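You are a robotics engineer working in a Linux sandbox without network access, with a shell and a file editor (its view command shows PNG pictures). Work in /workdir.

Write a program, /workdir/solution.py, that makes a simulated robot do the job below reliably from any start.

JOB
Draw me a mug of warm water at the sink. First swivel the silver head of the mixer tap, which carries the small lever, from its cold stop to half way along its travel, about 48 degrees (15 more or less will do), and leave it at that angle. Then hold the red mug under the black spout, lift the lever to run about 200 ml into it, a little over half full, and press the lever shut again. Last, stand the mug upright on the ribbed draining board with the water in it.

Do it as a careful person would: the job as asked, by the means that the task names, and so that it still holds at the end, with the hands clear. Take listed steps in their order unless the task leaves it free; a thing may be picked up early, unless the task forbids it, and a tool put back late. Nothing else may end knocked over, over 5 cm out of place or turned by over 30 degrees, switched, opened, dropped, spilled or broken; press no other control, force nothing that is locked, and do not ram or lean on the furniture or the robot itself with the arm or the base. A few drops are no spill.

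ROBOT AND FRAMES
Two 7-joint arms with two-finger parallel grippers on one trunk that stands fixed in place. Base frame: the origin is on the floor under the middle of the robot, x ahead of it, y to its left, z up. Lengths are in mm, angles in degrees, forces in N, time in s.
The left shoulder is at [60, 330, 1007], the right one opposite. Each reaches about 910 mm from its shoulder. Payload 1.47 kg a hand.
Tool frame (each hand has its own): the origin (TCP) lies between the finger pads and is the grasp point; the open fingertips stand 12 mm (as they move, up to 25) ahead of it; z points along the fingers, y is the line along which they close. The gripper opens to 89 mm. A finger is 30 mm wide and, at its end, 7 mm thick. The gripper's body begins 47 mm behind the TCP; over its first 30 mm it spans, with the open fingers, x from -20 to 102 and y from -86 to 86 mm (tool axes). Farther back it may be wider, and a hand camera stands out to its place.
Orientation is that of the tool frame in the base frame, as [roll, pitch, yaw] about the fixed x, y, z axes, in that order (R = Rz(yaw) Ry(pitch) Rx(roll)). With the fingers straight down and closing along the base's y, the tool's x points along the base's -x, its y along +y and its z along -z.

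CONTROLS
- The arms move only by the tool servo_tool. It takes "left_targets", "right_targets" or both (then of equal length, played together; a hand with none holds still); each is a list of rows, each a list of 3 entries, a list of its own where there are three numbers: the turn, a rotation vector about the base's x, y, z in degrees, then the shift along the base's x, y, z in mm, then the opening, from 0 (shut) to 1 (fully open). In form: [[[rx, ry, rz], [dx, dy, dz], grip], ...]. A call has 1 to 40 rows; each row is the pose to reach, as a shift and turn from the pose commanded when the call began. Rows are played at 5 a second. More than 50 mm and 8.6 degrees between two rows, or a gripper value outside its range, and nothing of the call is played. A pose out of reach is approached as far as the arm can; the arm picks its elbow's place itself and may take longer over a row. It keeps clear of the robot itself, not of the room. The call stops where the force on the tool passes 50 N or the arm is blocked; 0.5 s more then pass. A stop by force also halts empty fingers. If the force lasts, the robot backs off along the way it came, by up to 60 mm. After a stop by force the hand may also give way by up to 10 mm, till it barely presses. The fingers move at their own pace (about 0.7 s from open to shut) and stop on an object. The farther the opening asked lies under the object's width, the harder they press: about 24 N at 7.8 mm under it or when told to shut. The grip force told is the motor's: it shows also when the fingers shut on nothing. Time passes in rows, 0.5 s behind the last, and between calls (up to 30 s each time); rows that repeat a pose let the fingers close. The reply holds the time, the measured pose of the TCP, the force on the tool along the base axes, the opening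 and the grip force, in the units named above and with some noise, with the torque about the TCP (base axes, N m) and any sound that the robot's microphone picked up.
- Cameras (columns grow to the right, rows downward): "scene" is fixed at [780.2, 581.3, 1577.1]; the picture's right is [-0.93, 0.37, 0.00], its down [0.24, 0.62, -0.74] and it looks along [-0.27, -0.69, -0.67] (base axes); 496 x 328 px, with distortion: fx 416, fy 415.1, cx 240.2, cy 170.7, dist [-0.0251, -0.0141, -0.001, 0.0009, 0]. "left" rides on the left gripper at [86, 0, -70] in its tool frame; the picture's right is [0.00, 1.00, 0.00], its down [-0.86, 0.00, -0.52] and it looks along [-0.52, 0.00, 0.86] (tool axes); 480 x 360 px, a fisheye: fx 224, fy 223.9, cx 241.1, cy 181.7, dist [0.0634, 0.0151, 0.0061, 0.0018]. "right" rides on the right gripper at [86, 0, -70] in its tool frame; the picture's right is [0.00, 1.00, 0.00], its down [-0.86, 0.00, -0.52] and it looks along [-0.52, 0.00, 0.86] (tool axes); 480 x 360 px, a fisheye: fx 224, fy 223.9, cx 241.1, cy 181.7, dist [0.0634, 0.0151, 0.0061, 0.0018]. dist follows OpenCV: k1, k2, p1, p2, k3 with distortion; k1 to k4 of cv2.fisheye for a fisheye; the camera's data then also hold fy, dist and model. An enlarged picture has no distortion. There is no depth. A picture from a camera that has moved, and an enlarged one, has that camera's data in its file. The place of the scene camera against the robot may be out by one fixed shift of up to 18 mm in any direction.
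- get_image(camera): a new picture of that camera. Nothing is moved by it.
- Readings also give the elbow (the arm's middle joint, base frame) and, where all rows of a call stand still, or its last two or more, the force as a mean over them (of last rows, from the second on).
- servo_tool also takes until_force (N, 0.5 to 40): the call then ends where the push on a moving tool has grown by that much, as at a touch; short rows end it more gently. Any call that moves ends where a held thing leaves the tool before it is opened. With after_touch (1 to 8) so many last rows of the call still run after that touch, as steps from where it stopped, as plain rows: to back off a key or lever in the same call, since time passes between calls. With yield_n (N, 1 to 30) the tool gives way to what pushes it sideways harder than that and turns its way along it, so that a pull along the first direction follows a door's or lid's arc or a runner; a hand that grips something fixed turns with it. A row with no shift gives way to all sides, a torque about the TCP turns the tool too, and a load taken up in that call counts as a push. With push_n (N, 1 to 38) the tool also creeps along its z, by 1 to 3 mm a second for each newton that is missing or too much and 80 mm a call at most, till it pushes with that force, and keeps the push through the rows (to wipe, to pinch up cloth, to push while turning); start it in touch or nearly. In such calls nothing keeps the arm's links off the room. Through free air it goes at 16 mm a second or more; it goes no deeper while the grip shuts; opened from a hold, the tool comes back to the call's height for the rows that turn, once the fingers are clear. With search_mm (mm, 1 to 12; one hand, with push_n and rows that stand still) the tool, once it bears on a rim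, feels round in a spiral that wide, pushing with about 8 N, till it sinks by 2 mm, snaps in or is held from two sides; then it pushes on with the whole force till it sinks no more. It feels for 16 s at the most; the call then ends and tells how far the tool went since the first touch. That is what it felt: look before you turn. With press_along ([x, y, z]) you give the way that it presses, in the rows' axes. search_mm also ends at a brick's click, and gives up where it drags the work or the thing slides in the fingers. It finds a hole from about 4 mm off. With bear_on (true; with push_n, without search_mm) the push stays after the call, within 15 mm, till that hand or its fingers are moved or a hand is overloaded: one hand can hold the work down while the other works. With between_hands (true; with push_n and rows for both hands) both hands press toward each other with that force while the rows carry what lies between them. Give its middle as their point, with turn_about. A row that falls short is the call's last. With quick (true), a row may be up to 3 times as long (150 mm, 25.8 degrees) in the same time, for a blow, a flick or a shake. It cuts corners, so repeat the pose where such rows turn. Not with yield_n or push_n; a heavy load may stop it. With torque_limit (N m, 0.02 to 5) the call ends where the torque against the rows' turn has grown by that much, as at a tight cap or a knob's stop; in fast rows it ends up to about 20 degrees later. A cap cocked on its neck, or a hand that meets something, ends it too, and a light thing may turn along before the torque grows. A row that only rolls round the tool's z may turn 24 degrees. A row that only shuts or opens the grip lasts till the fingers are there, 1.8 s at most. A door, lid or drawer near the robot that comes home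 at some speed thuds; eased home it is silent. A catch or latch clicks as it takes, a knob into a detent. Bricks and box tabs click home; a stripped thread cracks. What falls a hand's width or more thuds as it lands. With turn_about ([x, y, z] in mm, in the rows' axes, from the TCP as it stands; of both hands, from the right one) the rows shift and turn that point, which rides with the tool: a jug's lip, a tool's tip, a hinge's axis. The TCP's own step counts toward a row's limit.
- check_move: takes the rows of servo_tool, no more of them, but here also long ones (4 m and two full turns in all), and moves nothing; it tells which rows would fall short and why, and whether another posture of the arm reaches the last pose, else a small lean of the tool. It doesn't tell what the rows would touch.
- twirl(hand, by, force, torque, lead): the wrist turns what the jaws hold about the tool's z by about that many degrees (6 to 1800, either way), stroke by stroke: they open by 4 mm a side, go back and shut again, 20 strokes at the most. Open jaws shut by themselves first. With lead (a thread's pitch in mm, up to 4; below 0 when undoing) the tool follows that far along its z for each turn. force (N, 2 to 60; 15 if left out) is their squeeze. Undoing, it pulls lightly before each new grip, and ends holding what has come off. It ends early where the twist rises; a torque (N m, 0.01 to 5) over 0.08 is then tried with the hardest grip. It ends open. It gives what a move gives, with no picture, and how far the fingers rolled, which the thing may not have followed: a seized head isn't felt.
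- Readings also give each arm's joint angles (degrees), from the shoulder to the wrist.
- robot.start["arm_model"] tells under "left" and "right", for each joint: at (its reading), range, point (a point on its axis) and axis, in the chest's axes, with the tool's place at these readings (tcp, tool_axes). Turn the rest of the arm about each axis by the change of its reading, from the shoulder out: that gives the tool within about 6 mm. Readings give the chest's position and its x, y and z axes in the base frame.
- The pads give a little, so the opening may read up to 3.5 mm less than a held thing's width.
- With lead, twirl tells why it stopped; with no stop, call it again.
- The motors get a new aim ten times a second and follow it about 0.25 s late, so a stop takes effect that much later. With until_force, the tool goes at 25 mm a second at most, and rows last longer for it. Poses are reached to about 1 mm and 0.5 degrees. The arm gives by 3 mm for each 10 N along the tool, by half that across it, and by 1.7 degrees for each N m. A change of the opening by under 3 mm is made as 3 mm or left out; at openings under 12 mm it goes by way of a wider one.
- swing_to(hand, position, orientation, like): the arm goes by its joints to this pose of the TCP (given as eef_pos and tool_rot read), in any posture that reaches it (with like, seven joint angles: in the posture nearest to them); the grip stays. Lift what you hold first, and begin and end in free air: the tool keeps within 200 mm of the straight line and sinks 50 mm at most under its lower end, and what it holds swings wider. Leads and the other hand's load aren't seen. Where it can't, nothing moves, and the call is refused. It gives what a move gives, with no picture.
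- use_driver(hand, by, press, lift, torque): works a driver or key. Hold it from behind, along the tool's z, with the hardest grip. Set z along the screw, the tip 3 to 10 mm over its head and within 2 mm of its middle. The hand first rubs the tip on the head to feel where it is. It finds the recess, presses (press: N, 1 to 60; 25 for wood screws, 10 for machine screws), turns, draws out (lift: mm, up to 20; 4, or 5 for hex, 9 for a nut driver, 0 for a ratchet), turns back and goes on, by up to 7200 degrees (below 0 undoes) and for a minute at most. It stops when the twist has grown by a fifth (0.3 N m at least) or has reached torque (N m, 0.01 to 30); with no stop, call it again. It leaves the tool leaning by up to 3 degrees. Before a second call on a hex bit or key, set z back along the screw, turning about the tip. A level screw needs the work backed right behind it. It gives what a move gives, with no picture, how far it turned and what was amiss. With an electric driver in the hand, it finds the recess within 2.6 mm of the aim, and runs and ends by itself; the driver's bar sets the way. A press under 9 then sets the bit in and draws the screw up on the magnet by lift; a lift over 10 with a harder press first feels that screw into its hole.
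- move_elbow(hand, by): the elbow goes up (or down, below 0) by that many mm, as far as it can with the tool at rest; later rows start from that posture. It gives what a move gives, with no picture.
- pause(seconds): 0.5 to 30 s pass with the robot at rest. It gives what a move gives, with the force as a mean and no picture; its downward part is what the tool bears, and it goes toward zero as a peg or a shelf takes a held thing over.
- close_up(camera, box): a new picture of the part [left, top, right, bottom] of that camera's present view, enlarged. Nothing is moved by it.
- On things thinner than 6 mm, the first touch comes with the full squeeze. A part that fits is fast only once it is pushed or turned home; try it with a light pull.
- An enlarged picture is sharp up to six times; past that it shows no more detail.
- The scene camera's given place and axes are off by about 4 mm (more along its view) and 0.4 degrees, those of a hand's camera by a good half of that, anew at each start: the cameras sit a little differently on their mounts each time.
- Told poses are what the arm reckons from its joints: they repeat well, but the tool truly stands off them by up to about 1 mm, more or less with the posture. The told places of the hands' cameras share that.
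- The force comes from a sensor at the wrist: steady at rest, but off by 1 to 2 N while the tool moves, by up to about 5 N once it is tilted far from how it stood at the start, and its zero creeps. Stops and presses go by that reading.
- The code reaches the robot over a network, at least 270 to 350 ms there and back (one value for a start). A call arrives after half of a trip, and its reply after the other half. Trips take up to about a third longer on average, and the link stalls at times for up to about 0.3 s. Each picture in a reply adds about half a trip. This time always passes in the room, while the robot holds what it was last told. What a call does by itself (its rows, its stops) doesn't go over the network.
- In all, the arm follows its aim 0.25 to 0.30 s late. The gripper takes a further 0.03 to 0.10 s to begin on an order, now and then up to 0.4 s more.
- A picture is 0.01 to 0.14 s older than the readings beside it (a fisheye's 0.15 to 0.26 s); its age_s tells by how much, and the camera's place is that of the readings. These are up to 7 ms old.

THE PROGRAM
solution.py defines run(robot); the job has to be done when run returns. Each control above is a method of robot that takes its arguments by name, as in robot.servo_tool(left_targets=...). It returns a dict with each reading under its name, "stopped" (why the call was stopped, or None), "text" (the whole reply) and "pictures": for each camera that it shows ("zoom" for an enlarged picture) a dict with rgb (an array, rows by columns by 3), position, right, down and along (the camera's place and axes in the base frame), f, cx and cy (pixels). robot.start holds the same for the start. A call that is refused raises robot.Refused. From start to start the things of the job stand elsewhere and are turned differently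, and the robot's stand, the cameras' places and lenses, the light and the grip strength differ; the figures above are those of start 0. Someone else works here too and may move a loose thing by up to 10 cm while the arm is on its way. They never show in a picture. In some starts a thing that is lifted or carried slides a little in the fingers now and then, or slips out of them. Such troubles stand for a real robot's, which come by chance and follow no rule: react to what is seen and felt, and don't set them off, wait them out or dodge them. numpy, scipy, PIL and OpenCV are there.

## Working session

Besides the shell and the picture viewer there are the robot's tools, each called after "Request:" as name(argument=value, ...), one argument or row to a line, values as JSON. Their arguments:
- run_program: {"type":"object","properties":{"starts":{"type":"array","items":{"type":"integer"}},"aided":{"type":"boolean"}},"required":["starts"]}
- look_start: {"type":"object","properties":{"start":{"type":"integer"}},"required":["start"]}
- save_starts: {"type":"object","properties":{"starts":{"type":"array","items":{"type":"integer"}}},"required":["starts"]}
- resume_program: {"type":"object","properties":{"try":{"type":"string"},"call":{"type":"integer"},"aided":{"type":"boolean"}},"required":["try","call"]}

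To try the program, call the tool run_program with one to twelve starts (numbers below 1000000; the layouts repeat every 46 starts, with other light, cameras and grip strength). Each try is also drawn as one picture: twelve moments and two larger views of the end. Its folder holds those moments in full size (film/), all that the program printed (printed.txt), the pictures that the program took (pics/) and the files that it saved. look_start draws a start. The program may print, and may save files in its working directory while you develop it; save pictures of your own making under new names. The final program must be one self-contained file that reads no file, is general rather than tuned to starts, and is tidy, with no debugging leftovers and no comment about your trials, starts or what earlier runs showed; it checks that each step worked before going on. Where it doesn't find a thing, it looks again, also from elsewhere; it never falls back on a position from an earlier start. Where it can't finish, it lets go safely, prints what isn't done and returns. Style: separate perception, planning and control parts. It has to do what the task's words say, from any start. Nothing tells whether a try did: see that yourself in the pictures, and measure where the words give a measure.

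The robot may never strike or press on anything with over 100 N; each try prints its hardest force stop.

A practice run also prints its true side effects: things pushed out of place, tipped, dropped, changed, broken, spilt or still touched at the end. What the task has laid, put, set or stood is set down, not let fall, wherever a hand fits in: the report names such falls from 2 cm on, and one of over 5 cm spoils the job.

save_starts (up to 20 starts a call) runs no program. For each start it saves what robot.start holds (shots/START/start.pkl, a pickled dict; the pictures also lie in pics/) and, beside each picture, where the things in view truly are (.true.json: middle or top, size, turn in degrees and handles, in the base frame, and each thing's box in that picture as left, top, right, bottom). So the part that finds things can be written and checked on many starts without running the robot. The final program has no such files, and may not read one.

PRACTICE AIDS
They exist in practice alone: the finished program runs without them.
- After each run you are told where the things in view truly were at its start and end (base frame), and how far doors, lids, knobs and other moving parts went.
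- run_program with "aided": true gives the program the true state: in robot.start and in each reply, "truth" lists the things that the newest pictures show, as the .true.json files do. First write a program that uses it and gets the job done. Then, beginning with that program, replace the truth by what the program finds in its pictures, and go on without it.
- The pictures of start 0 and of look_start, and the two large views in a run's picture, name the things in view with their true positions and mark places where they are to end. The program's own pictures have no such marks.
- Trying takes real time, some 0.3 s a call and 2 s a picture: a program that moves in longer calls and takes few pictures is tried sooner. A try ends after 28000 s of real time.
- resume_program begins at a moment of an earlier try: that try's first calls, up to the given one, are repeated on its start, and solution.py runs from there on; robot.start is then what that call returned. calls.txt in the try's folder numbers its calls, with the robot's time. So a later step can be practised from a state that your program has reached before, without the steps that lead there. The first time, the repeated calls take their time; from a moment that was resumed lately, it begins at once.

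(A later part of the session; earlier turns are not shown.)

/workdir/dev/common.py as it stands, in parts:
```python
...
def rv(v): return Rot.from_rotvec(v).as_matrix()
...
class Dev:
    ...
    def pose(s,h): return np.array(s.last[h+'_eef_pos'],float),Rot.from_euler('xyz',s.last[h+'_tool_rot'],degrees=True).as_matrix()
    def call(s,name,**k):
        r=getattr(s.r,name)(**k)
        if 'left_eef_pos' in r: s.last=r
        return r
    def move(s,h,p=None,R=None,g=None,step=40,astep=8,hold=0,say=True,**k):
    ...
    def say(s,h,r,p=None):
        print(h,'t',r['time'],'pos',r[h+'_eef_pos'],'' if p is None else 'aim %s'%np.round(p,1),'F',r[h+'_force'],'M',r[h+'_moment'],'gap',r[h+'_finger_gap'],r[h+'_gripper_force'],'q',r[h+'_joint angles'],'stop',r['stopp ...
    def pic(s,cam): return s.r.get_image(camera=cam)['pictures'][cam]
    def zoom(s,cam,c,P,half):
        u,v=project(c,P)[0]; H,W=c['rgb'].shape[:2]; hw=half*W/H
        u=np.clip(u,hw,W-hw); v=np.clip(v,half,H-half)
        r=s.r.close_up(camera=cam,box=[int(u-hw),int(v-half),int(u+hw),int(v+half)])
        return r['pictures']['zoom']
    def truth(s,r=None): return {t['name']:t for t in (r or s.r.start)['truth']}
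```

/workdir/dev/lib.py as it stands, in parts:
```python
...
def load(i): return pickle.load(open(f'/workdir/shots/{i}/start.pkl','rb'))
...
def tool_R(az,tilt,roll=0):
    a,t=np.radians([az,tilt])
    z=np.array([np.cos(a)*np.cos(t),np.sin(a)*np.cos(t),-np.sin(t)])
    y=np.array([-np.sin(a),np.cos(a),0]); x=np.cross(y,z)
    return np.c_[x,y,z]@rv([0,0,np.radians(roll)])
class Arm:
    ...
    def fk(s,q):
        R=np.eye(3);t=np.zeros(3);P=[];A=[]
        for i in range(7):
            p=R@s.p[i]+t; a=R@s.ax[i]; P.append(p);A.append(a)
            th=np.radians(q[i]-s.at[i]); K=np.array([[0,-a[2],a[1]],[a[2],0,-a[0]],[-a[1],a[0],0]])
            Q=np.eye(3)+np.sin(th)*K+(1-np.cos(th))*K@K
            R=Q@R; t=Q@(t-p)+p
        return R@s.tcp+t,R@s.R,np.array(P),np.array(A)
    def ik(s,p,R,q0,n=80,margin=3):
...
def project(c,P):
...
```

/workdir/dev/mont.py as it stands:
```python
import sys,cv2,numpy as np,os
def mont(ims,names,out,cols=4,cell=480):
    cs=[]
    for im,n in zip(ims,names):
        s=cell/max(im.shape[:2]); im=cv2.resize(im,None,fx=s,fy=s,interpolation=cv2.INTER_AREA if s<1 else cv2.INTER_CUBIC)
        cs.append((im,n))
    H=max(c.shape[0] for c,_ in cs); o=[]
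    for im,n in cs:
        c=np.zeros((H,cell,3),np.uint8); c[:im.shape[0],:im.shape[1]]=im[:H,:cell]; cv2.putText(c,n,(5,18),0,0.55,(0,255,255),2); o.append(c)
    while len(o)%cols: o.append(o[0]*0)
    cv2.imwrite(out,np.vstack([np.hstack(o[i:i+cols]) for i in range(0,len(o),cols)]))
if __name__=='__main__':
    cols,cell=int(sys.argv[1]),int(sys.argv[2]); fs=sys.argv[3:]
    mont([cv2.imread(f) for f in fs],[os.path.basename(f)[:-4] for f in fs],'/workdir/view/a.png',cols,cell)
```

Request:
run_program(
  starts=[0],
  aided=true,
)

```text
start 0: the program ran to its end; ended at 24 s after 21 calls; force stops 0; side effects: tea towel is still touched; picture: runs/006_start0/film.png
truly, at the start (base frame, mm): tap heat knob middle [847.0, -61.0, 926.0], turned to -0.0 degrees (shut 0.0, open 95.0); mug middle [494.0, 131.0, 907.0], turned 57.0 degrees; draining board top [515.0, 135.0, 860.0], turned -90.0 degrees; tap spout middle [793.0, -114.0, 1106.0], turned to 0.0 degrees (shut -100.0, open 60.0)
truly, at the end (base frame, mm): tap heat knob middle [847.0, -61.0, 926.0], turned to -0.0 degrees (shut 0.0, open 95.0); mug middle [494.0, 131.0, 907.0], turned 57.0 degrees; draining board top [515.0, 135.0, 860.0], turned -90.0 degrees; sponge middle [683.0, 86.0, 880.0]; sponge cloth middle [681.0, 76.0, 865.0], its own corners [[625.0, 167.0, 862.0], [619.0, -12.0, 862.0], [627.0, -11.0, 866.0], [633.0, 168.0, 866.0]], 53% lying open; tap spout middle [793.0, -114.0, 1106.0], turned to 0.0 degrees (shut -100.0, open 60.0); tap lever middle [849.0, -104.0, 961.0], turned to 0.0 degrees (shut 0.0, open 30.0); small burner cap middle [555.0, 449.0, 864.0], turned -90.0 degrees; pan support middle [555.0, 449.0, 862.0], turned -90.0 degrees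; fork middle [946.0, 78.0, 957.0], turned -22.0 degrees; tablespoon middle [950.0, 119.0, 961.0], turned 2.0 degrees
truly, parts that move: tap heat knob turns from 0 (shut) to 95 (open) degrees: -0 at the start, -0 to -0 on the way, -0 at the end; tap spout turns from -100 (shut) to 60 (open) degrees: 0 at the start, 0 to 0 on the way, 0 at the end; tap lever turns from 0 (shut) to 30 (open) degrees: 0 at the start, 0 to 0 on the way, 0 at the end
left t 2.0 pos [479.6, 150.3, 1199.8] aim [ 480.  150. 1200.] F [-0.6, 0.6, -0.5] M [-0.04, -0.13, -0.05] gap 88.9 0.0 q [33.8, -30.9, -1.7, 125.3, -30.5, 49.3, -135.5] stop None
left t 5.2 pos [539.8, 120.3, 1129.2]  F [-0.8, 1.0, -0.3] M [-0.02, -0.08, -0.07] gap 88.9 0.0 q [28.6, -20.7, -7.0, 132.5, -137.3, 11.0, -84.9] stop None
left t 9.3 pos [539.9, 120.2, 1129.7] aim [ 539.8  120.3 1129.2] F [-0.9, 0.9, -0.4] M [-0.02, -0.1, -0.06] gap 0.0 19.5 q [28.6, -20.7, -6.9, 132.5, -137.1, 10.9, -85.0] stop None
left t 14.1 pos [539.7, 120.1, 1130.2]  F [-0.7, 0.5, -0.5] M [-0.02, -0.1, -0.02] gap 0.0 19.2 q [-0.9, -21.2, 21.4, 128.8, -153.6, 5.0, -150.1] stop None
left t 18.6 pos [539.7, 120.1, 1129.9] aim [ 539.7  120.1 1130.2] F [-0.9, 0.7, -0.3] M [-0.01, -0.08, -0.03] gap 41.8 0.0 q [-0.9, -21.1, 21.4, 128.8, -153.6, 5.1, -150.0] stop None
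left t 22.3 pos [539.7, 120.1, 1130.0] aim [ 539.7  120.1 1129.9] F [-1.0, 0.6, -0.3] M [-0.01, -0.08, -0.01] gap 88.9 0.1 q [-0.9, -21.2, 21.4, 128.8, -153.6, 5.1, -150.0] stop None
```

```bash
cd /workdir/dev && ls ../runs/006_start0 && python3 - <<'E'
from lib import *
from mont import mont
import glob
out=pickle.load(open(glob.glob('/workdir/runs/006_start0/**/shots.pkl',recursive=True)[0],'rb'))
ims=[];ns=[]
for k,(tag,p,R,z) in enumerate(out):
    if k not in (0,1,3,5,7,8): continue
    # rectify onto the tool's mid plane
    side=tag.startswith('side'); s=3.0 if k%2==0 else 5.0
    zs=np.arange(40,-260 if k%2==0 else -140,-1/s)[::-1]; xs=np.arange(-150,150,1/s) if k%2==0 else (np.arange(-60,120,1/s) if side else np.arange(-90,90,1/s))
    Z,X=np.meshgrid(zs,xs)
    P=p+Z.reshape(-1,1)*R[:,2]+X.reshape(-1,1)*R[:,0 if side else 1]
    uv=project(z,P).astype(np.float32).reshape(*Z.shape,2)
    im=cv2.remap(z['rgb'][:,:,::-1],uv,None,cv2.INTER_CUBIC)
    im=(255*(im/255.)**0.6).astype(np.uint8)
    for v in range(-260,160,20):
        if zs[0]<=v<=zs[-1]:
            u=int((v-zs[0])*s); cv2.line(im,(u,0),(u,im.shape[0]),(0,200,0) if v else (0,0,255),1); cv2.putText(im,str(v),(u+2,50),0,0.55,(255,0,0),2)
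        if xs[0]<=v<=xs[-1]:
            u=int((v-xs[0])*s); cv2.line(im,(0,u),(im.shape[1],u),(0,200,0) if v else (0,0,255),1); cv2.putText(im,str(v),(2,u-2),0,0.55,(255,0,0),2)
    ims.append(im);ns.append(tag)
mont(ims,ns,'/workdir/view/a.png',3,660)
E
```

```text
calls.txt
film
film.png
pics
printed.txt
shots.pkl
solution.py
```

View /workdir/view/a.png

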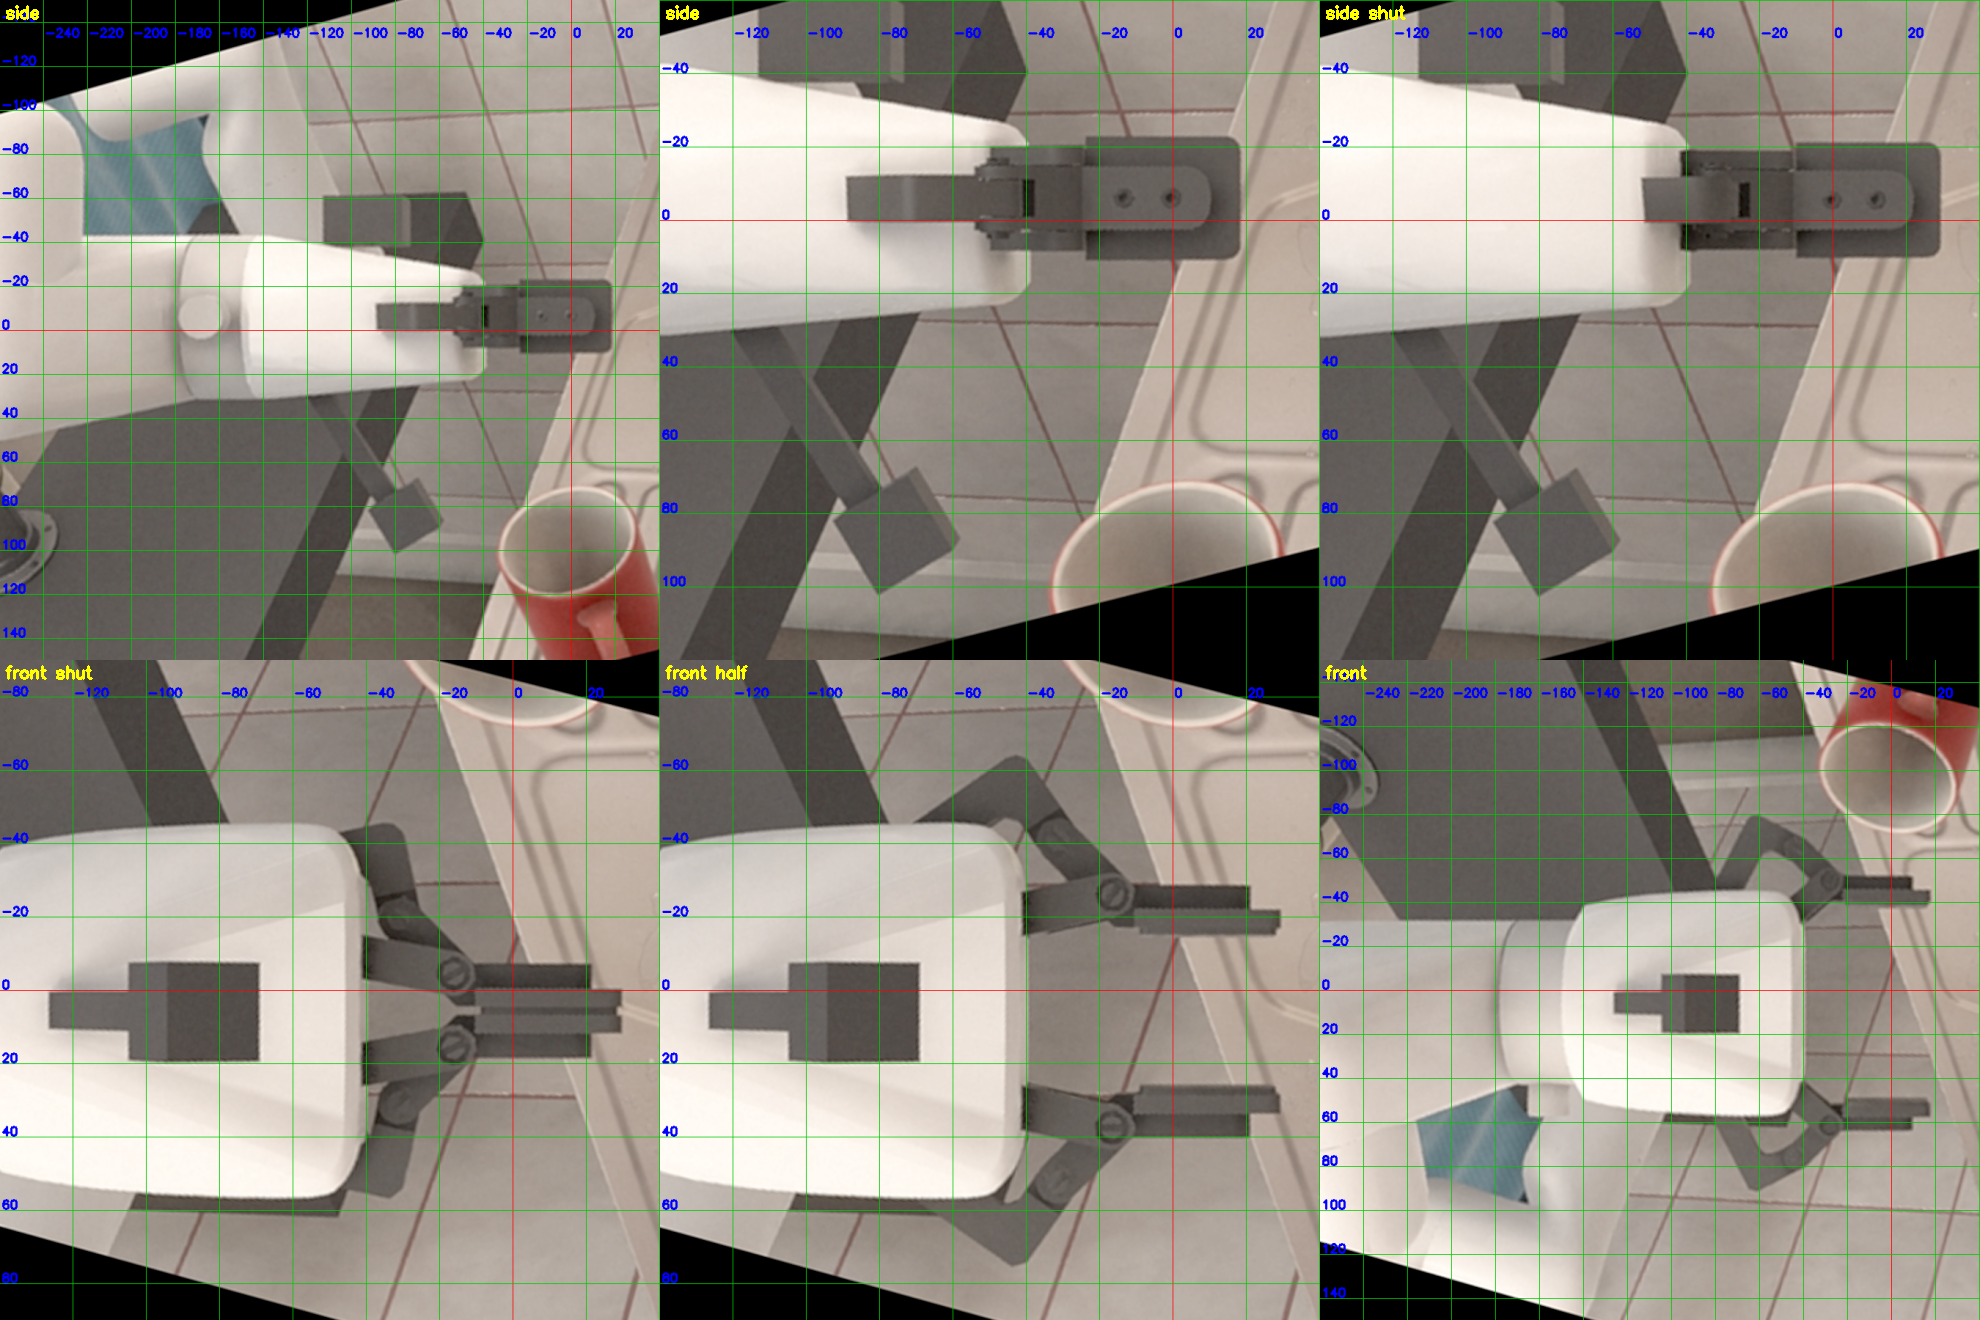

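```bash
cd /workdir/dev && python3 - <<'E'
from lib import *
st=load(0); R=Arm(st,'right')
np.set_printoptions(suppress=True,linewidth=200)
def sol(p,az,seeds):
    o=[]
    for q0 in seeds:
        q,e=R.ik(np.array(p,float),tool_R(az,45),q0,100)
        t,Rt,P,A=R.fk(q)
        o.append('%s el%s wr%s'%(q.round().astype(int),P[3].round().astype(int),P[5].round().astype(int)) if e==0 else 'fail %d'%e)
    return ' | '.join(o)
for p in ([294,171,935],[424,-45,935],[426,245,935],[543,39,935],[550,-212,935],[700,-162,935]):
    pl=np.degrees(np.arctan2(p[1]+330,p[0]-60)); print(p,'plane',round(pl))
    for az in (-20,0,20,40,60,80,100,120):
        print('  ',az,sol(p,az,[[pl,10,0,110,0,20,-150],[pl,10,0,110,0,20,150],[pl,10,0,110,170,-20,0]]))
E
```

```text
[294, 171, 935] plane 65
   -20 [ 92  24 -13  99 -41  72 -61] el[  66 -165 1254] wr[ 131  159 1135] | fail 192 | [ 90  69 -35  31 168 -88  96] el[  89  -41 1070] wr[ 151  303 1104]
   0 [ 91  14 -12 114 -53  56 -68] el[  70 -210 1279] wr[ 139  100 1129] | fail 132 | [106  48 -38  73 160 -59  90] el[  22  -85 1171] wr[ 119  247 1109]
   20 [ 87   6 -13 125 -65  38 -76] el[  77 -247 1292] wr[ 167   46 1122] | fail 59 | [115  35 -41  94 152 -39  83] el[   6 -133 1224] wr[ 111  185 1116]
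   40 [ 80   3 -15 131 -77  17 -84] el[  85 -267 1297] wr[ 213    4 1115] | fail 41 | [120  24 -45 109 147 -22  70] el[  17 -180 1261] wr[ 129  125 1128]
   60 [103   7 -49 131 -83  -8 -97] el[  83 -252 1293] wr[ 269  -23 1103] | [119   6 -48 142  24 -11 167] el[  63 -254 1295] wr[ 166  -17 1057] | [ 91  11 -22 114 163 -12  26] el[  77 -224 1285] wr[ 202   78 1158]
   80 [ -16   18   72  139  -37   -6 -172] el[ 176 -310 1280] wr[ 265  -55 1056] | [ 53   3  17 132  83   7  89] el[  88 -267 1297] wr[ 189   13 1110] | [  8  21  59 111 172 -15 -15] el[ 182 -268 1271] wr[ 293   47 1161]
   100 fail 26 | [ 46   4  14 129  71  28  80] el[ 101 -269 1296] wr[ 249   -5 1119] | [  1  39  68 100 172 -28 -43] el[ 260 -279 1222] wr[ 368   47 1149]
   120 fail 99 | [ 41  10  13 120  59  47  72] el[ 128 -256 1287] wr[ 310   -2 1126] | [  8  53  66  83 172 -47 -63] el[ 297 -249 1168] wr[ 428   75 1134]
[424, -45, 935] plane 38
   -20 [ 56  -4  -2 136 -60  52 -65] el[  78 -306 1303] wr[ 258  -58 1132] | fail 423 | [ 98  28 -41 109 143 -48 105] el[  71 -156 1248] wr[ 272   88 1095]
   0 [ 46 -12   0 145 -72  32 -75] el[  55 -335 1305] wr[ 263 -119 1123] | fail 24 | [104  13 -42 127 121 -37 111] el[  69 -219 1283] wr[ 230   26 1090]
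   20 [ 23 -14  10 149 -85   8 -84] el[  39 -329 1304] wr[ 291 -174 1115] | [-17 -24  70 155  46  -6 172] el[ -24 -253 1282] wr[ 206 -113 1056] | [ 83  -2 -22 143  94 -29 117] el[  84 -294 1301] wr[ 214  -49 1085]
   40 [  42  -13   -8  160  -14  -13 -172] el[  54 -345 1304] wr[ 256 -199 1056] | [ 55 -13 -13 160  16 -13 164] el[  59 -351 1304] wr[ 237 -174 1058] | [ 56  -7 -17 133 171  -9   7] el[  81 -325 1304] wr[ 325 -115 1163]
   60 [  99  -30  -77  153  -54   -1 -172] el[ 132 -459 1266] wr[ 319 -247 1056] | [ 46 -14  -6 149  82  13  83] el[  51 -348 1304] wr[ 275 -153 1116] | [-62  25  98 128 172 -15 -26] el[ 159 -408 1276] wr[ 389 -170 1158]
   80 fail 43 | [ 28 -11   0 144  69  37  73] el[  58 -331 1305] wr[ 325 -189 1125] | [-50  40  86 117 172 -29 -50] el[ 224 -441 1229] wr[ 457 -193 1144]
   100 fail 432 | [ 19  -3   2 134  58  55  63] el[  96 -316 1302] wr[ 383 -205 1133] | [-37  50  78 103 172 -46 -69] el[ 275 -430 1187] wr[ 521 -185 1129]
   120 fail 169 | [ 15   7   4 122  47  70  55] el[ 142 -304 1292] wr[ 442 -201 1140] | [-23  57  71  86 172 -65 -84] el[ 313 -386 1153] wr[ 574 -154 1115]
[426, 245, 935] plane 58
   -20 [ 83  46 -20  67 -33  71 -79] el[ 109  -88 1173] wr[ 246  231 1120] | fail 226 | fail 78
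   0 [ 84  34 -20  88 -42  48 -86] el[ 101 -128 1221] wr[ 255  169 1113] | fail 144 | fail 28
   20 [ 82  28 -23 101 -47  27 -97] el[ 104 -156 1244] wr[ 281  112 1103] | fail 50 | [ 81  57 -26  47 164 -50  59] el[ 125  -66 1128] wr[ 266  256 1137]
   40 [  78   25  -24  109  -40    6 -122] el[ 115 -170 1252] wr[ 312   65 1081] | [108  38 -51 109  44   7 172] el[  34 -123 1219] wr[ 245  107 1056] | [ 77  41 -18  71 165 -30  38] el[ 129 -110 1196] wr[ 295  196 1152]
   60 [  46   24   10  114  -14   -2 -172] el[ 168 -204 1254] wr[ 321   43 1056] | [ 55  23   4 114  13  -2 165] el[ 151 -193 1255] wr[ 296   58 1057] | [ 51  36  10  76 172 -24   3] el[ 188 -158 1214] wr[ 363  142 1163]
   80 [  -2   48   63  106  -57   15 -172] el[ 295 -291 1186] wr[ 397   19 1056] | [ 35  26  25 108  44  11 113] el[ 186 -215 1251] wr[ 323   64 1088] | [ 28  47  39  67 172 -33 -28] el[ 257 -186 1177] wr[ 439  114 1157]
   100 fail 75 | [32 29 23 99 46 32 94] el[ 204 -215 1240] wr[ 382   56 1106] | [ 34  68  48  30 171 -60 -54] el[ 275 -138 1083] wr[ 511  115 1141]
   120 fail 164 | [31 37 20 84 40 54 84] el[ 234 -203 1212] wr[ 445   61 1115] | fail 41
[543, 39, 935] plane 37
   -20 [ 64  20 -17 107 -52  47 -77] el[ 139 -203 1264] wr[ 365   25 1122] | fail 120 | [ 71  55 -35  58 162 -59  80] el[ 175  -91 1142] wr[ 413  166 1119]
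   0 [ 62  14 -21 118 -62  28 -86] el[ 132 -233 1279] wr[ 373  -37 1114] | fail 30 | [ 78  39 -36  83 158 -37  69] el[ 137 -123 1207] wr[ 388  110 1129]
   20 [  63   13  -30  123  -65    5 -101] el[ 134 -243 1282] wr[ 395  -94 1100] | [102  27 -59 126  42  -1 172] el[  72 -168 1256] wr[ 325  -29 1056] | [ 71  27 -30  96 159 -21  47] el[ 139 -175 1248] wr[ 395   44 1146]
   40 [  22   12   13  131  -14   -8 -172] el[ 160 -277 1282] wr[ 375 -115 1056] | [ 25  12  15 130  18  -8 160] el[ 155 -270 1283] wr[ 354  -86 1059] | [ 27  21  12  99 172 -16   4] el[ 189 -251 1263] wr[ 447  -35 1163]
   60 [ -35   37   68  124  -53    6 -172] el[ 245 -399 1230] wr[ 438 -163 1056] | [ 13  13  26 122  66  12  95] el[ 163 -282 1282] wr[ 388  -78 1105] | [ -9  34  51  93 172 -24 -27] el[ 256 -320 1231] wr[ 509  -88 1157]
   80 fail 57 | [ 12  15  20 115  59  33  83] el[ 179 -287 1276] wr[ 439 -113 1116] | [-11  50  59  77 172 -41 -51] el[ 307 -333 1173] wr[ 577 -110 1143]
   100 fail 138 | [ 10  23  17 104  49  52  75] el[ 214 -287 1258] wr[ 499 -132 1123] | [  2  66  57  47 172 -66 -71] el[ 337 -277 1102] wr[ 641 -103 1127]
   120 fail 206 | [10 33 16 87 38 71 68] el[ 256 -281 1225] wr[ 559 -130 1129] | fail 39
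[550, -212, 935] plane 14
   -20 [ 25  -5  -6 139 -75  28 -78] el[  87 -323 1303] wr[ 371 -226 1121] | fail 377 | [ 80  21 -50 118 134 -29  93] el[ 124 -204 1269] wr[ 409  -80 1107]
   0 [  6  -5   2 140 -90   5 -85] el[  87 -326 1303] wr[ 381 -288 1115] | [-57 -15  80 149  35  -9 172] el[  66 -245 1292] wr[ 322 -201 1056] | [ 99  11 -71 130 119 -13  88] el[  97 -248 1291] wr[ 377 -136 1111]
   20 [  64   -8  -57  152  -22  -12 -172] el[  95 -358 1301] wr[ 340 -300 1056] | [ 94 -13 -69 144  69 -14 107] el[ 112 -375 1297] wr[ 346 -209 1094] | [-66   8  80 124 172 -10  -2] el[ 127 -353 1296] wr[ 437 -255 1163]
   40 fail 362 | [  8  -6   5 140  80  20  81] el[  83 -323 1304] wr[ 374 -261 1118] | [-68  29  81 117 172 -19 -32] el[ 165 -448 1259] wr[ 477 -325 1155]
   60 fail 402 | [ -4  -2   7 134  67  41  72] el[ 104 -327 1301] wr[ 408 -313 1126] | [-60  44  76 105 172 -35 -55] el[ 210 -490 1209] wr[ 532 -367 1141]
   80 fail 143 | [-10   6   7 123  55  58  64] el[ 144 -337 1293] wr[ 457 -349 1133] | [-49  54  70  87 172 -54 -73] el[ 261 -484 1164] wr[ 594 -381 1126]
   100 fail 184 | [-12  16   9 110  43  73  56] el[ 189 -350 1274] wr[ 513 -366 1139] | [-34  62  64  65 172 -75 -88] el[ 311 -441 1122] wr[ 655 -369 1111]
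   120 [ 48  71 -94  89  89 136  26] el[ 284 -162 1108] wr[ 584 -338 1158] | [-12  26  11  94  32  87  49] el[ 234 -357 1247] wr[ 570 -362 1145] | fail 100
[700, -162, 935] plane 15
   -20 [ 40  24 -24 107 -52  23 -96] el[ 197 -243 1257] wr[ 505 -171 1104] | fail 29 | [ 43  48 -29  64 163 -41  59] el[ 258 -177 1168] wr[ 584  -50 1137]
   0 [  37   22  -26  115  -41    2 -124] el[ 197 -257 1261] wr[ 495 -225 1079] | [ 63  30 -46 115  37   2 172] el[ 176 -188 1241] wr[ 472 -151 1056] | [ 35  35 -18  80 165 -25  35] el[ 241 -225 1218] wr[ 569 -118 1153]
   20 [  -7   22   19  118  -19   -3 -172] el[ 216 -331 1261] wr[ 490 -250 1056] | [  5  21  13 118  20  -3 154] el[ 210 -306 1263] wr[ 479 -207 1061] | [  2  32  16  82 172 -22  -2] el[ 258 -308 1228] wr[ 587 -205 1163]
   40 [ -52   52   71  109  -63   19 -172] el[ 250 -490 1172] wr[ 532 -316 1056] | [-10  22  27 111  51  13 105] el[ 217 -334 1260] wr[ 508 -227 1096] | [-20  45  44  73 172 -32 -31] el[ 292 -376 1187] wr[ 627 -275 1155]
   60 fail 83 | [-11  26  22 102  49  35  89] el[ 232 -345 1249] wr[ 547 -275 1110] | [-17  63  51  46 172 -55 -56] el[ 336 -370 1111] wr[ 682 -318 1140]
   80 fail 168 | [-12  34  19  88  41  56  81] el[ 264 -356 1222] wr[ 597 -312 1118] | fail 30
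   100 fail 248 | [-11  47  19  64  31  78  74] el[ 308 -359 1169] wr[ 656 -332 1124] | fail 71
   120 fail 355 | fail 15 | fail 112
```

```bash
cd /workdir && cat >> dev/common.py <<'E'
def arc(d,h,centre,axis,deg,n,g=None,hold=0,**k):
    p0,R0=d.pose(h); rows=[]
    if g is not None: d.grip[h]=g
    for i in list(range(1,n+1))+[n]*hold:
        w=np.array(axis,float)*deg*i/n; Q=rv(np.radians(w))
        rows.append([w.tolist(),(Q@(p0-centre)+centre-p0).tolist(),d.grip[h]])
    r=d.call('servo_tool',**{h+'_targets':rows},**k); d.say(h,r); return r
def swing(d,h,p,R,like=None):
    k={} if like is None else {'like':[float(x) for x in like]}
    r=d.call('swing_to',hand=h,position=np.array(p,float).tolist(),orientation=Rot.from_matrix(R).as_euler('xyz',degrees=True).tolist(),**k); d.say(h,r,p); return r
E
cat dev/common.py > solution.py; cat >> solution.py <<'E'
def run(robot):
    d=Dev(robot); T=d.truth(); K=np.array(T['tap heat knob']['pivot']); X=np.array([1.,0,0])
    def state():
        r=robot.get_image(camera='scene'); T=d.truth(r)
        print({n:T[n].get('now') for n in T if 'now' in T[n]})
        d.zoom('scene',r['pictures']['scene'],K+[-60,-20,40],70)
    p,R=d.pose('left')
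    d.move('left',None,R@rv([0,0,np.radians(-90)]),astep=20)
    d.move('left',None,R@rv([0,0,np.radians(-180)]),astep=20)
    C=K+[-13,0,0]
    Rm=tool_R(0,25,180); R0=rv(X*np.radians(24))@Rm
    d.move('left',C+[-160,70,130],Rm,g=0.72)
    c=d.pic('left'); d.zoom('left',c,K+[0,-20,20],70)
    d.move('left',C-Rm[:,2]*70,Rm)
    c=d.pic('left'); d.zoom('left',c,K+[0,-20,20],70)
    d.move('left',C-R0[:,2]*55,R0)
    d.move('left',C-R0[:,2]*17,R0,until_force=8,step=10)
    state()
    d.move('left',g=0.35,hold=2); d.pic('left')
    for i in range(3): arc(d,'left',C,-X,16,4,hold=2)
    state()
    d.move('left',g=0.7,hold=1)
    p,R=d.pose('left'); d.move('left',p-R[:,2]*50)
    state()
    Rl=tool_R(-20,22,180); Lp=K+[-9,0,0]; G=Lp+64*np.array([0,-np.sin(np.radians(2)),1])
    d.move('left',G-Rl[:,2]*70,Rl,g=0.4)
    c=d.pic('left'); d.zoom('left',c,K+[0,0,40],70)
    d.move('left',G-Rl[:,2]*12,Rl,until_force=8,step=10)
    d.move('left',g=0,hold=2)
    state()
    Y=np.array([0,1.,0])
    for i in range(3):
        r=arc(d,'left',Lp,-Y,7,3,hold=3); print(r['text'].split('chest axes')[1]); state()
    d.pic('left'); c=d.pic('right'); d.zoom('right',c,K+[-158,-101,20],60)
    for i in range(3):
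        r=arc(d,'left',Lp,Y,7,3,hold=3); state()
    r=arc(d,'left',Lp,Y,3,3,hold=3); state()
    d.move('left',g=0.4,hold=1)
    p,R=d.pose('left'); d.move('left',p-R[:,2]*80)
    d.move('right',[400,-100,1150],tool_R(20,70))
E
```

```text
(no output)
```

Request:
run_program(
  starts=[0],
  aided=true,
)

```text
start 0: the program ran to its end; ended at 74 s after 57 calls; force stops 0; side effects: tea towel is still touched; picture: runs/007_start0/film.png
truly, at the start (base frame, mm): tap heat knob middle [847.0, -61.0, 926.0], turned to -0.0 degrees (shut 0.0, open 95.0); mug middle [494.0, 131.0, 907.0], turned 57.0 degrees; draining board top [515.0, 135.0, 860.0], turned -90.0 degrees; tap spout middle [793.0, -114.0, 1106.0], turned to 0.0 degrees (shut -100.0, open 60.0)
truly, at the end (base frame, mm): tap heat knob middle [847.0, -61.0, 926.0], turned to 49.4 degrees (shut 0.0, open 95.0); mug middle [494.0, 131.0, 907.0], turned 57.0 degrees; draining board top [515.0, 135.0, 860.0], turned -90.0 degrees; tap lever middle [849.0, -62.0, 982.0], turned to -0.0 degrees (shut 0.0, open 30.0); tap spout middle [793.0, -114.0, 1106.0], turned to 0.0 degrees (shut -100.0, open 60.0); sponge middle [683.0, 86.0, 880.0]; sponge cloth middle [681.0, 76.0, 865.0], its own corners [[625.0, 167.0, 862.0], [619.0, -12.0, 862.0], [627.0, -11.0, 866.0], [633.0, 168.0, 866.0]], 53% lying open; fork middle [946.0, 78.0, 957.0], turned -22.0 degrees; dish spray trigger middle [929.0, -200.0, 1027.0], turned to -0.0 degrees (shut 0.0, open 20.0); cutlery holder middle [941.0, 104.0, 927.0], turned -93.0 degrees; tablespoon middle [950.0, 119.0, 961.0], turned 2.0 degrees; dish spray bottle middle [929.0, -231.0, 964.0], turned -90.0 degrees; hand soap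 pump middle [898.0, -373.0, 999.0], slid to -0.0 (shut 0.0, open 11.0); hand soap bottle middle [899.0, -376.0, 921.0], turned -90.0 degrees
truly, parts that move: tap heat knob turns from 0 (shut) to 95 (open) degrees: -0 at the start, -0 to 49.6 on the way, 49.4 at the end; tap spout turns from -100 (shut) to 60 (open) degrees: 0 at the start, 0 to 0 on the way, 0 at the end; tap lever turns from 0 (shut) to 30 (open) degrees: 0 at the start, 0 to 18.8 on the way, -0 at the end; dish spray trigger turns from 0 (shut) to 20 (open) degrees: -0 at the start, -0 to -0 on the way, -0 at the end; hand soap pump slides from 0 (shut) to 11 (open) mm: -0 at the start, -0 to -0 on the way, -0 at the end
0] M [-0.01, -0.08, -0.02] gap 10.1 23.7 q [25.7, 59.5, -6.3, 46.7, -111.1, 1.7, 114.9] stop None
: [[1.0, 0.0, -0.0002], [0.0, 1.0, 0.0], [0.0002, 0.0, 1.0]]
{'tap heat knob': 49.5, 'tap lever': 5.2, 'tap spout': 0.0, 'dish spray trigger': -0.0, 'hand soap pump': -0.0}
left t 48.3 pos [824.8, -57.4, 990.3]  F [5.9, 0.5, -0.4] M [-0.01, -0.08, -0.02] gap 10.1 24.2 q [28.5, 55.4, -4.4, 53.6, -144.9, 11.9, 145.3] stop None
: [[1.0, 0.0, -0.0002], [0.0, 1.0, 0.0], [0.0002, 0.0, 1.0]]
{'tap heat knob': 49.6, 'tap lever': 12.1, 'tap spout': 0.0, 'dish spray trigger': -0.0, 'hand soap pump': -0.0}
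left t 51.7 pos [817.4, -57.4, 986.8]  F [4.8, 2.1, 0.0] M [0.01, -0.04, -0.1] gap 10.1 23.7 q [29.1, 52.0, -1.6, 63.7, -157.1, 25.3, 153.7] stop None
: [[1.0, 0.0, -0.0002], [0.0, 1.0, 0.0], [0.0002, 0.0, 1.0]]
{'tap heat knob': 49.6, 'tap lever': 18.7, 'tap spout': 0.0, 'dish spray trigger': -0.0, 'hand soap pump': -0.0}
left t 56.7 pos [821.2, -57.4, 989.4]  F [-3.9, 3.7, 0.2] M [0.17, -0.3, 0.1] gap 10.1 24.0 q [28.0, 54.4, -2.9, 55.5, -147.3, 13.1, 146.3] stop None
{'tap heat knob': 49.4, 'tap lever': 14.7, 'tap spout': 0.0, 'dish spray trigger': -0.0, 'hand soap pump': -0.0}
left t 60.0 pos [828.8, -58.0, 992.5]  F [-7.4, 5.5, 0.4] M [0.27, -0.15, 0.06] gap 10.1 23.9 q [28.7, 59.1, -12.8, 47.3, -108.9, -0.1, 117.1] stop None
{'tap heat knob': 49.0, 'tap lever': 7.9, 'tap spout': 0.0, 'dish spray trigger': -0.0, 'hand soap pump': -0.0}
left t 63.3 pos [837.0, -57.9, 994.5]  F [-7.0, 5.4, -0.1] M [0.3, -0.18, 0.0] gap 10.1 23.9 q [22.1, 58.8, 1.0, 52.3, -70.1, 3.0, 69.6] stop None
{'tap heat knob': 49.0, 'tap lever': 1.0, 'tap spout': 0.0, 'dish spray trigger': -0.0, 'hand soap pump': -0.0}
left t 66.6 pos [838.8, -58.4, 994.9]  F [-13.4, 7.2, 0.1] M [0.52, -0.33, 0.01] gap 10.1 23.9 q [18.9, 59.2, 9.2, 52.3, -64.5, 6.9, 58.5] stop None
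{'tap heat knob': 48.9, 'tap lever': -0.0, 'tap spout': 0.0, 'dish spray trigger': -0.0, 'hand soap pump': -0.0}
left t 70.3 pos [838.8, -58.0, 994.8] aim [838.8 -58.4 994.9] F [-1.2, 0.4, -0.2] M [-0.01, -0.1, 0.03] gap 35.6 0.0 q [18.9, 59.0, 9.1, 52.5, -64.9, 6.9, 58.7] stop None
left t 71.8 pos [774.2, -34.4, 1028.9] aim [ 770.6  -32.9 1028.2] F [-1.3, 0.3, 0.2] M [0.0, -0.08, 0.04] gap 35.6 0.0 q [27.3, 39.8, -8.6, 75.4, -80.1, -2.6, 86.3] stop None
right t 73.7 pos [400.0, -100.4, 1149.8] aim [ 400. -100. 1150.] F [-0.3, -0.1, 0.4] M [0.02, -0.03, 0.01] gap 88.9 0.1 q [63.9, -29.1, -19.2, 118.4, -18.7, 71.9, -151.4] stop None
```

```bash
cd /workdir/runs/007_start0 && head -22 printed.txt | cut -c1-230; ls pics/*.png | tr '\n' ' '
```

```text
left t 1.8 pos [372.5, 119.9, 1229.5] aim [ 372.6  120.2 1229.6] F [-0.2, 0.0, 0.0] M [-0.01, -0.03, 0.0] gap 88.9 0.0 q [30.7, -11.1, 2.7, 84.6, 0.4, 106.7, -56.2] stop None
left t 3.9 pos [372.6, 120.5, 1229.8] aim [ 372.5  119.9 1229.5] F [-0.1, 0.1, 0.1] M [-0.01, -0.02, 0.0] gap 88.9 0.1 q [21.4, -11.5, 10.2, 84.7, 1.8, 106.6, 31.6] stop None
left t 6.8 pos [684.7, 8.7, 1056.3] aim [ 685.    9. 1056.] F [-0.8, 0.9, -1.0] M [-0.03, -0.21, -0.1] gap 64.1 0.0 q [20.9, 17.9, 11.9, 100.6, -92.3, 30.2, 103.5] stop None
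left t 10.8 pos [781.8, -60.6, 955.9] aim [781.6 -61.  955.6] F [-0.5, 0.8, -1.0] M [-0.03, -0.17, -0.08] gap 64.1 0.0 q [25.6, 49.3, 11.4, 68.3, -94.2, 33.8, 101.4] stop None
left t 14.6 pos [795.5, -70.8, 946.8] aim [795.2 -70.5 947.2] F [-0.4, 1.0, -1.3] M [0.0, -0.2, -0.13] gap 64.1 0.1 q [31.5, 59.0, 10.4, 54.0, -88.9, 47.1, 74.1] stop None
left t 17.0 pos [829.8, -63.2, 932.1] aim [829.6 -63.9 932.6] F [-0.5, 1.1, -1.0] M [-0.03, -0.18, -0.14] gap 64.1 0.0 q [30.6, 70.7, 11.7, 36.7, -85.6, 46.0, 65.5] stop None
{'tap heat knob': -0.0, 'tap lever': 0.0, 'tap spout': 0.0, 'dish spray trigger': -0.0, 'hand soap pump': -0.0}
left t 20.1 pos [829.6, -62.8, 932.0] aim [829.8 -63.2 932.1] F [-0.7, 3.1, -0.7] M [-0.04, -0.07, -0.53] gap 41.8 24.2 q [30.6, 70.6, 11.6, 36.9, -85.7, 46.0, 65.5] stop None
left t 22.8 pos [829.7, -61.2, 932.5]  F [1.2, 3.1, -0.5] M [-0.02, -0.17, -0.1] gap 41.8 24.2 q [27.0, 64.9, 11.7, 46.2, -86.6, 37.1, 82.1] stop None
left t 25.0 pos [829.6, -59.5, 932.5]  F [0.5, 4.4, -0.6] M [0.01, -0.16, 0.03] gap 41.8 23.5 q [23.8, 61.8, 10.8, 51.6, -89.6, 27.0, 100.3] stop None
left t 27.2 pos [829.8, -57.8, 931.9]  F [-2.7, 5.2, 0.3] M [-0.01, -0.08, 0.23] gap 41.8 24.4 q [22.1, 61.0, 8.2, 53.2, -97.1, 17.2, 122.9] stop None
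{'tap heat knob': 48.5, 'tap lever': 0.0, 'tap spout': 0.0, 'dish spray trigger': -0.0, 'hand soap pump': -0.0}
left t 31.0 pos [829.8, -57.8, 931.9] aim [829.8 -57.8 931.9] F [-0.9, 0.6, -0.6] M [-0.02, -0.15, -0.04] gap 62.3 0.0 q [22.1, 61.0, 8.2, 53.3, -97.3, 17.1, 123.2] stop None
left t 32.5 pos [784.8, -49.4, 950.3] aim [784.5 -49.2 951.3] F [-0.9, 0.6, -0.7] M [-0.03, -0.14, -0.03] gap 62.3 0.1 q [24.5, 47.7, 4.5, 70.6, -107.5, 17.7, 138.1] stop None
{'tap heat knob': 48.7, 'tap lever': 0.0, 'tap spout': 0.0, 'dish spray trigger': -0.0, 'hand soap pump': -0.0}
left t 35.4 pos [787.9, -41.8, 1017.7] aim [ 788.   -41.  1016.2] F [-1.3, 0.4, -0.5] M [-0.03, -0.13, 0.04] gap 35.6 0.0 q [21.7, 44.0, 1.4, 68.6, -98.2, 3.1, 98.1] stop None
left t 39.8 pos [838.2, -58.8, 994.2] aim [838.5 -59.4 994.5] F [-1.2, 0.5, -0.6] M [-0.03, -0.15, 0.02] gap 35.6 0.1 q [17.9, 60.0, 10.3, 50.5, -79.7, 5.8, 72.6] stop None
left t 41.8 pos [838.4, -57.6, 993.9] aim [838.2 -58.8 994.2] F [-2.2, 3.0, -0.3] M [0.19, -0.34, 0.05] gap 10.1 23.7 q [18.0, 59.9, 10.0, 50.7, -80.0, 5.8, 72.8] stop None
{'tap heat knob': 49.4, 'tap lever': -0.0, 'tap spout': 0.0, 'dish spray trigger': -0.0, 'hand soap pump': -0.0}
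left t 45.1 pos [832.6, -57.6, 992.4]  F [6.0, 0.5, 1.0] M [-0.01, -0.08, -0.02] gap 10.1 23.7 q [25.7, 59.5, -6.3, 46.7, -111.1, 1.7, 114.9] stop None
: [[1.0, 0.0, -0.0002], [0.0, 1.0, 0.0], [0.0002, 0.0, 1.0]]
{'tap heat knob': 49.5, 'tap lever': 5.2, 'tap spout': 0.0, 'dish spray trigger': -0.0, 'hand soap pump': -0.0}
pics/000_left.png pics/000_right.png pics/000_scene.png pics/005_left.png pics/006_zoom.png pics/008_left.png pics/009_zoom.png pics/013_scene.png pics/014_zoom.png pics/016_left.png pics/021_scene.png pics/022_zoom.png pics/025_scene.png pics/026_zoom.png pics/028_left.png pics/029_zoom.png pics/033_scene.png pics/034_zoom.png pics/036_scene.png pics/037_zoom.png pics/039_scene.png pics/040_zoom.png pics/042_scene.png pics/043_zoom.png pics/044_left.png pics/045_right.png pics/046_zoom.png pics/048_scene.png pics/049_zoom.png pics/051_scene.png pics/052_zoom.png pics/054_scene.png pics/055_zoom.png pics/057_scene.png pics/058_zoom.png 
```

View /workdir/runs/007_start0/film.png

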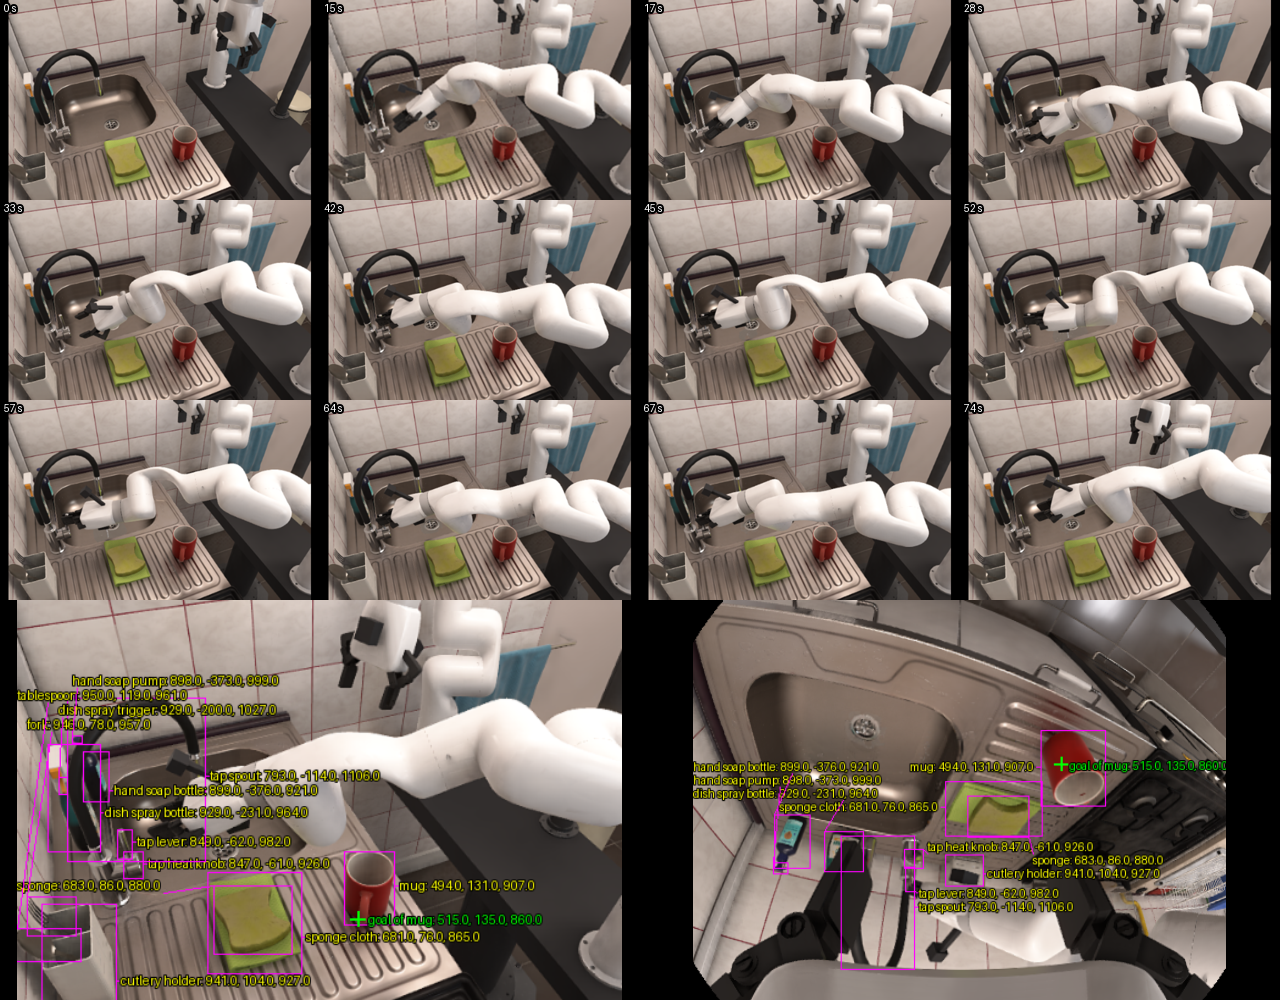

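```bash
cd /workdir/runs/007_start0/pics; python3 /workdir/dev/mont.py 4 440 006_zoom.png 009_zoom.png 016_left.png 022_zoom.png 029_zoom.png 037_zoom.png 040_zoom.png 043_zoom.png 044_left.png 046_zoom.png 052_zoom.png 055_zoom.png
```

```text
(no output)
```

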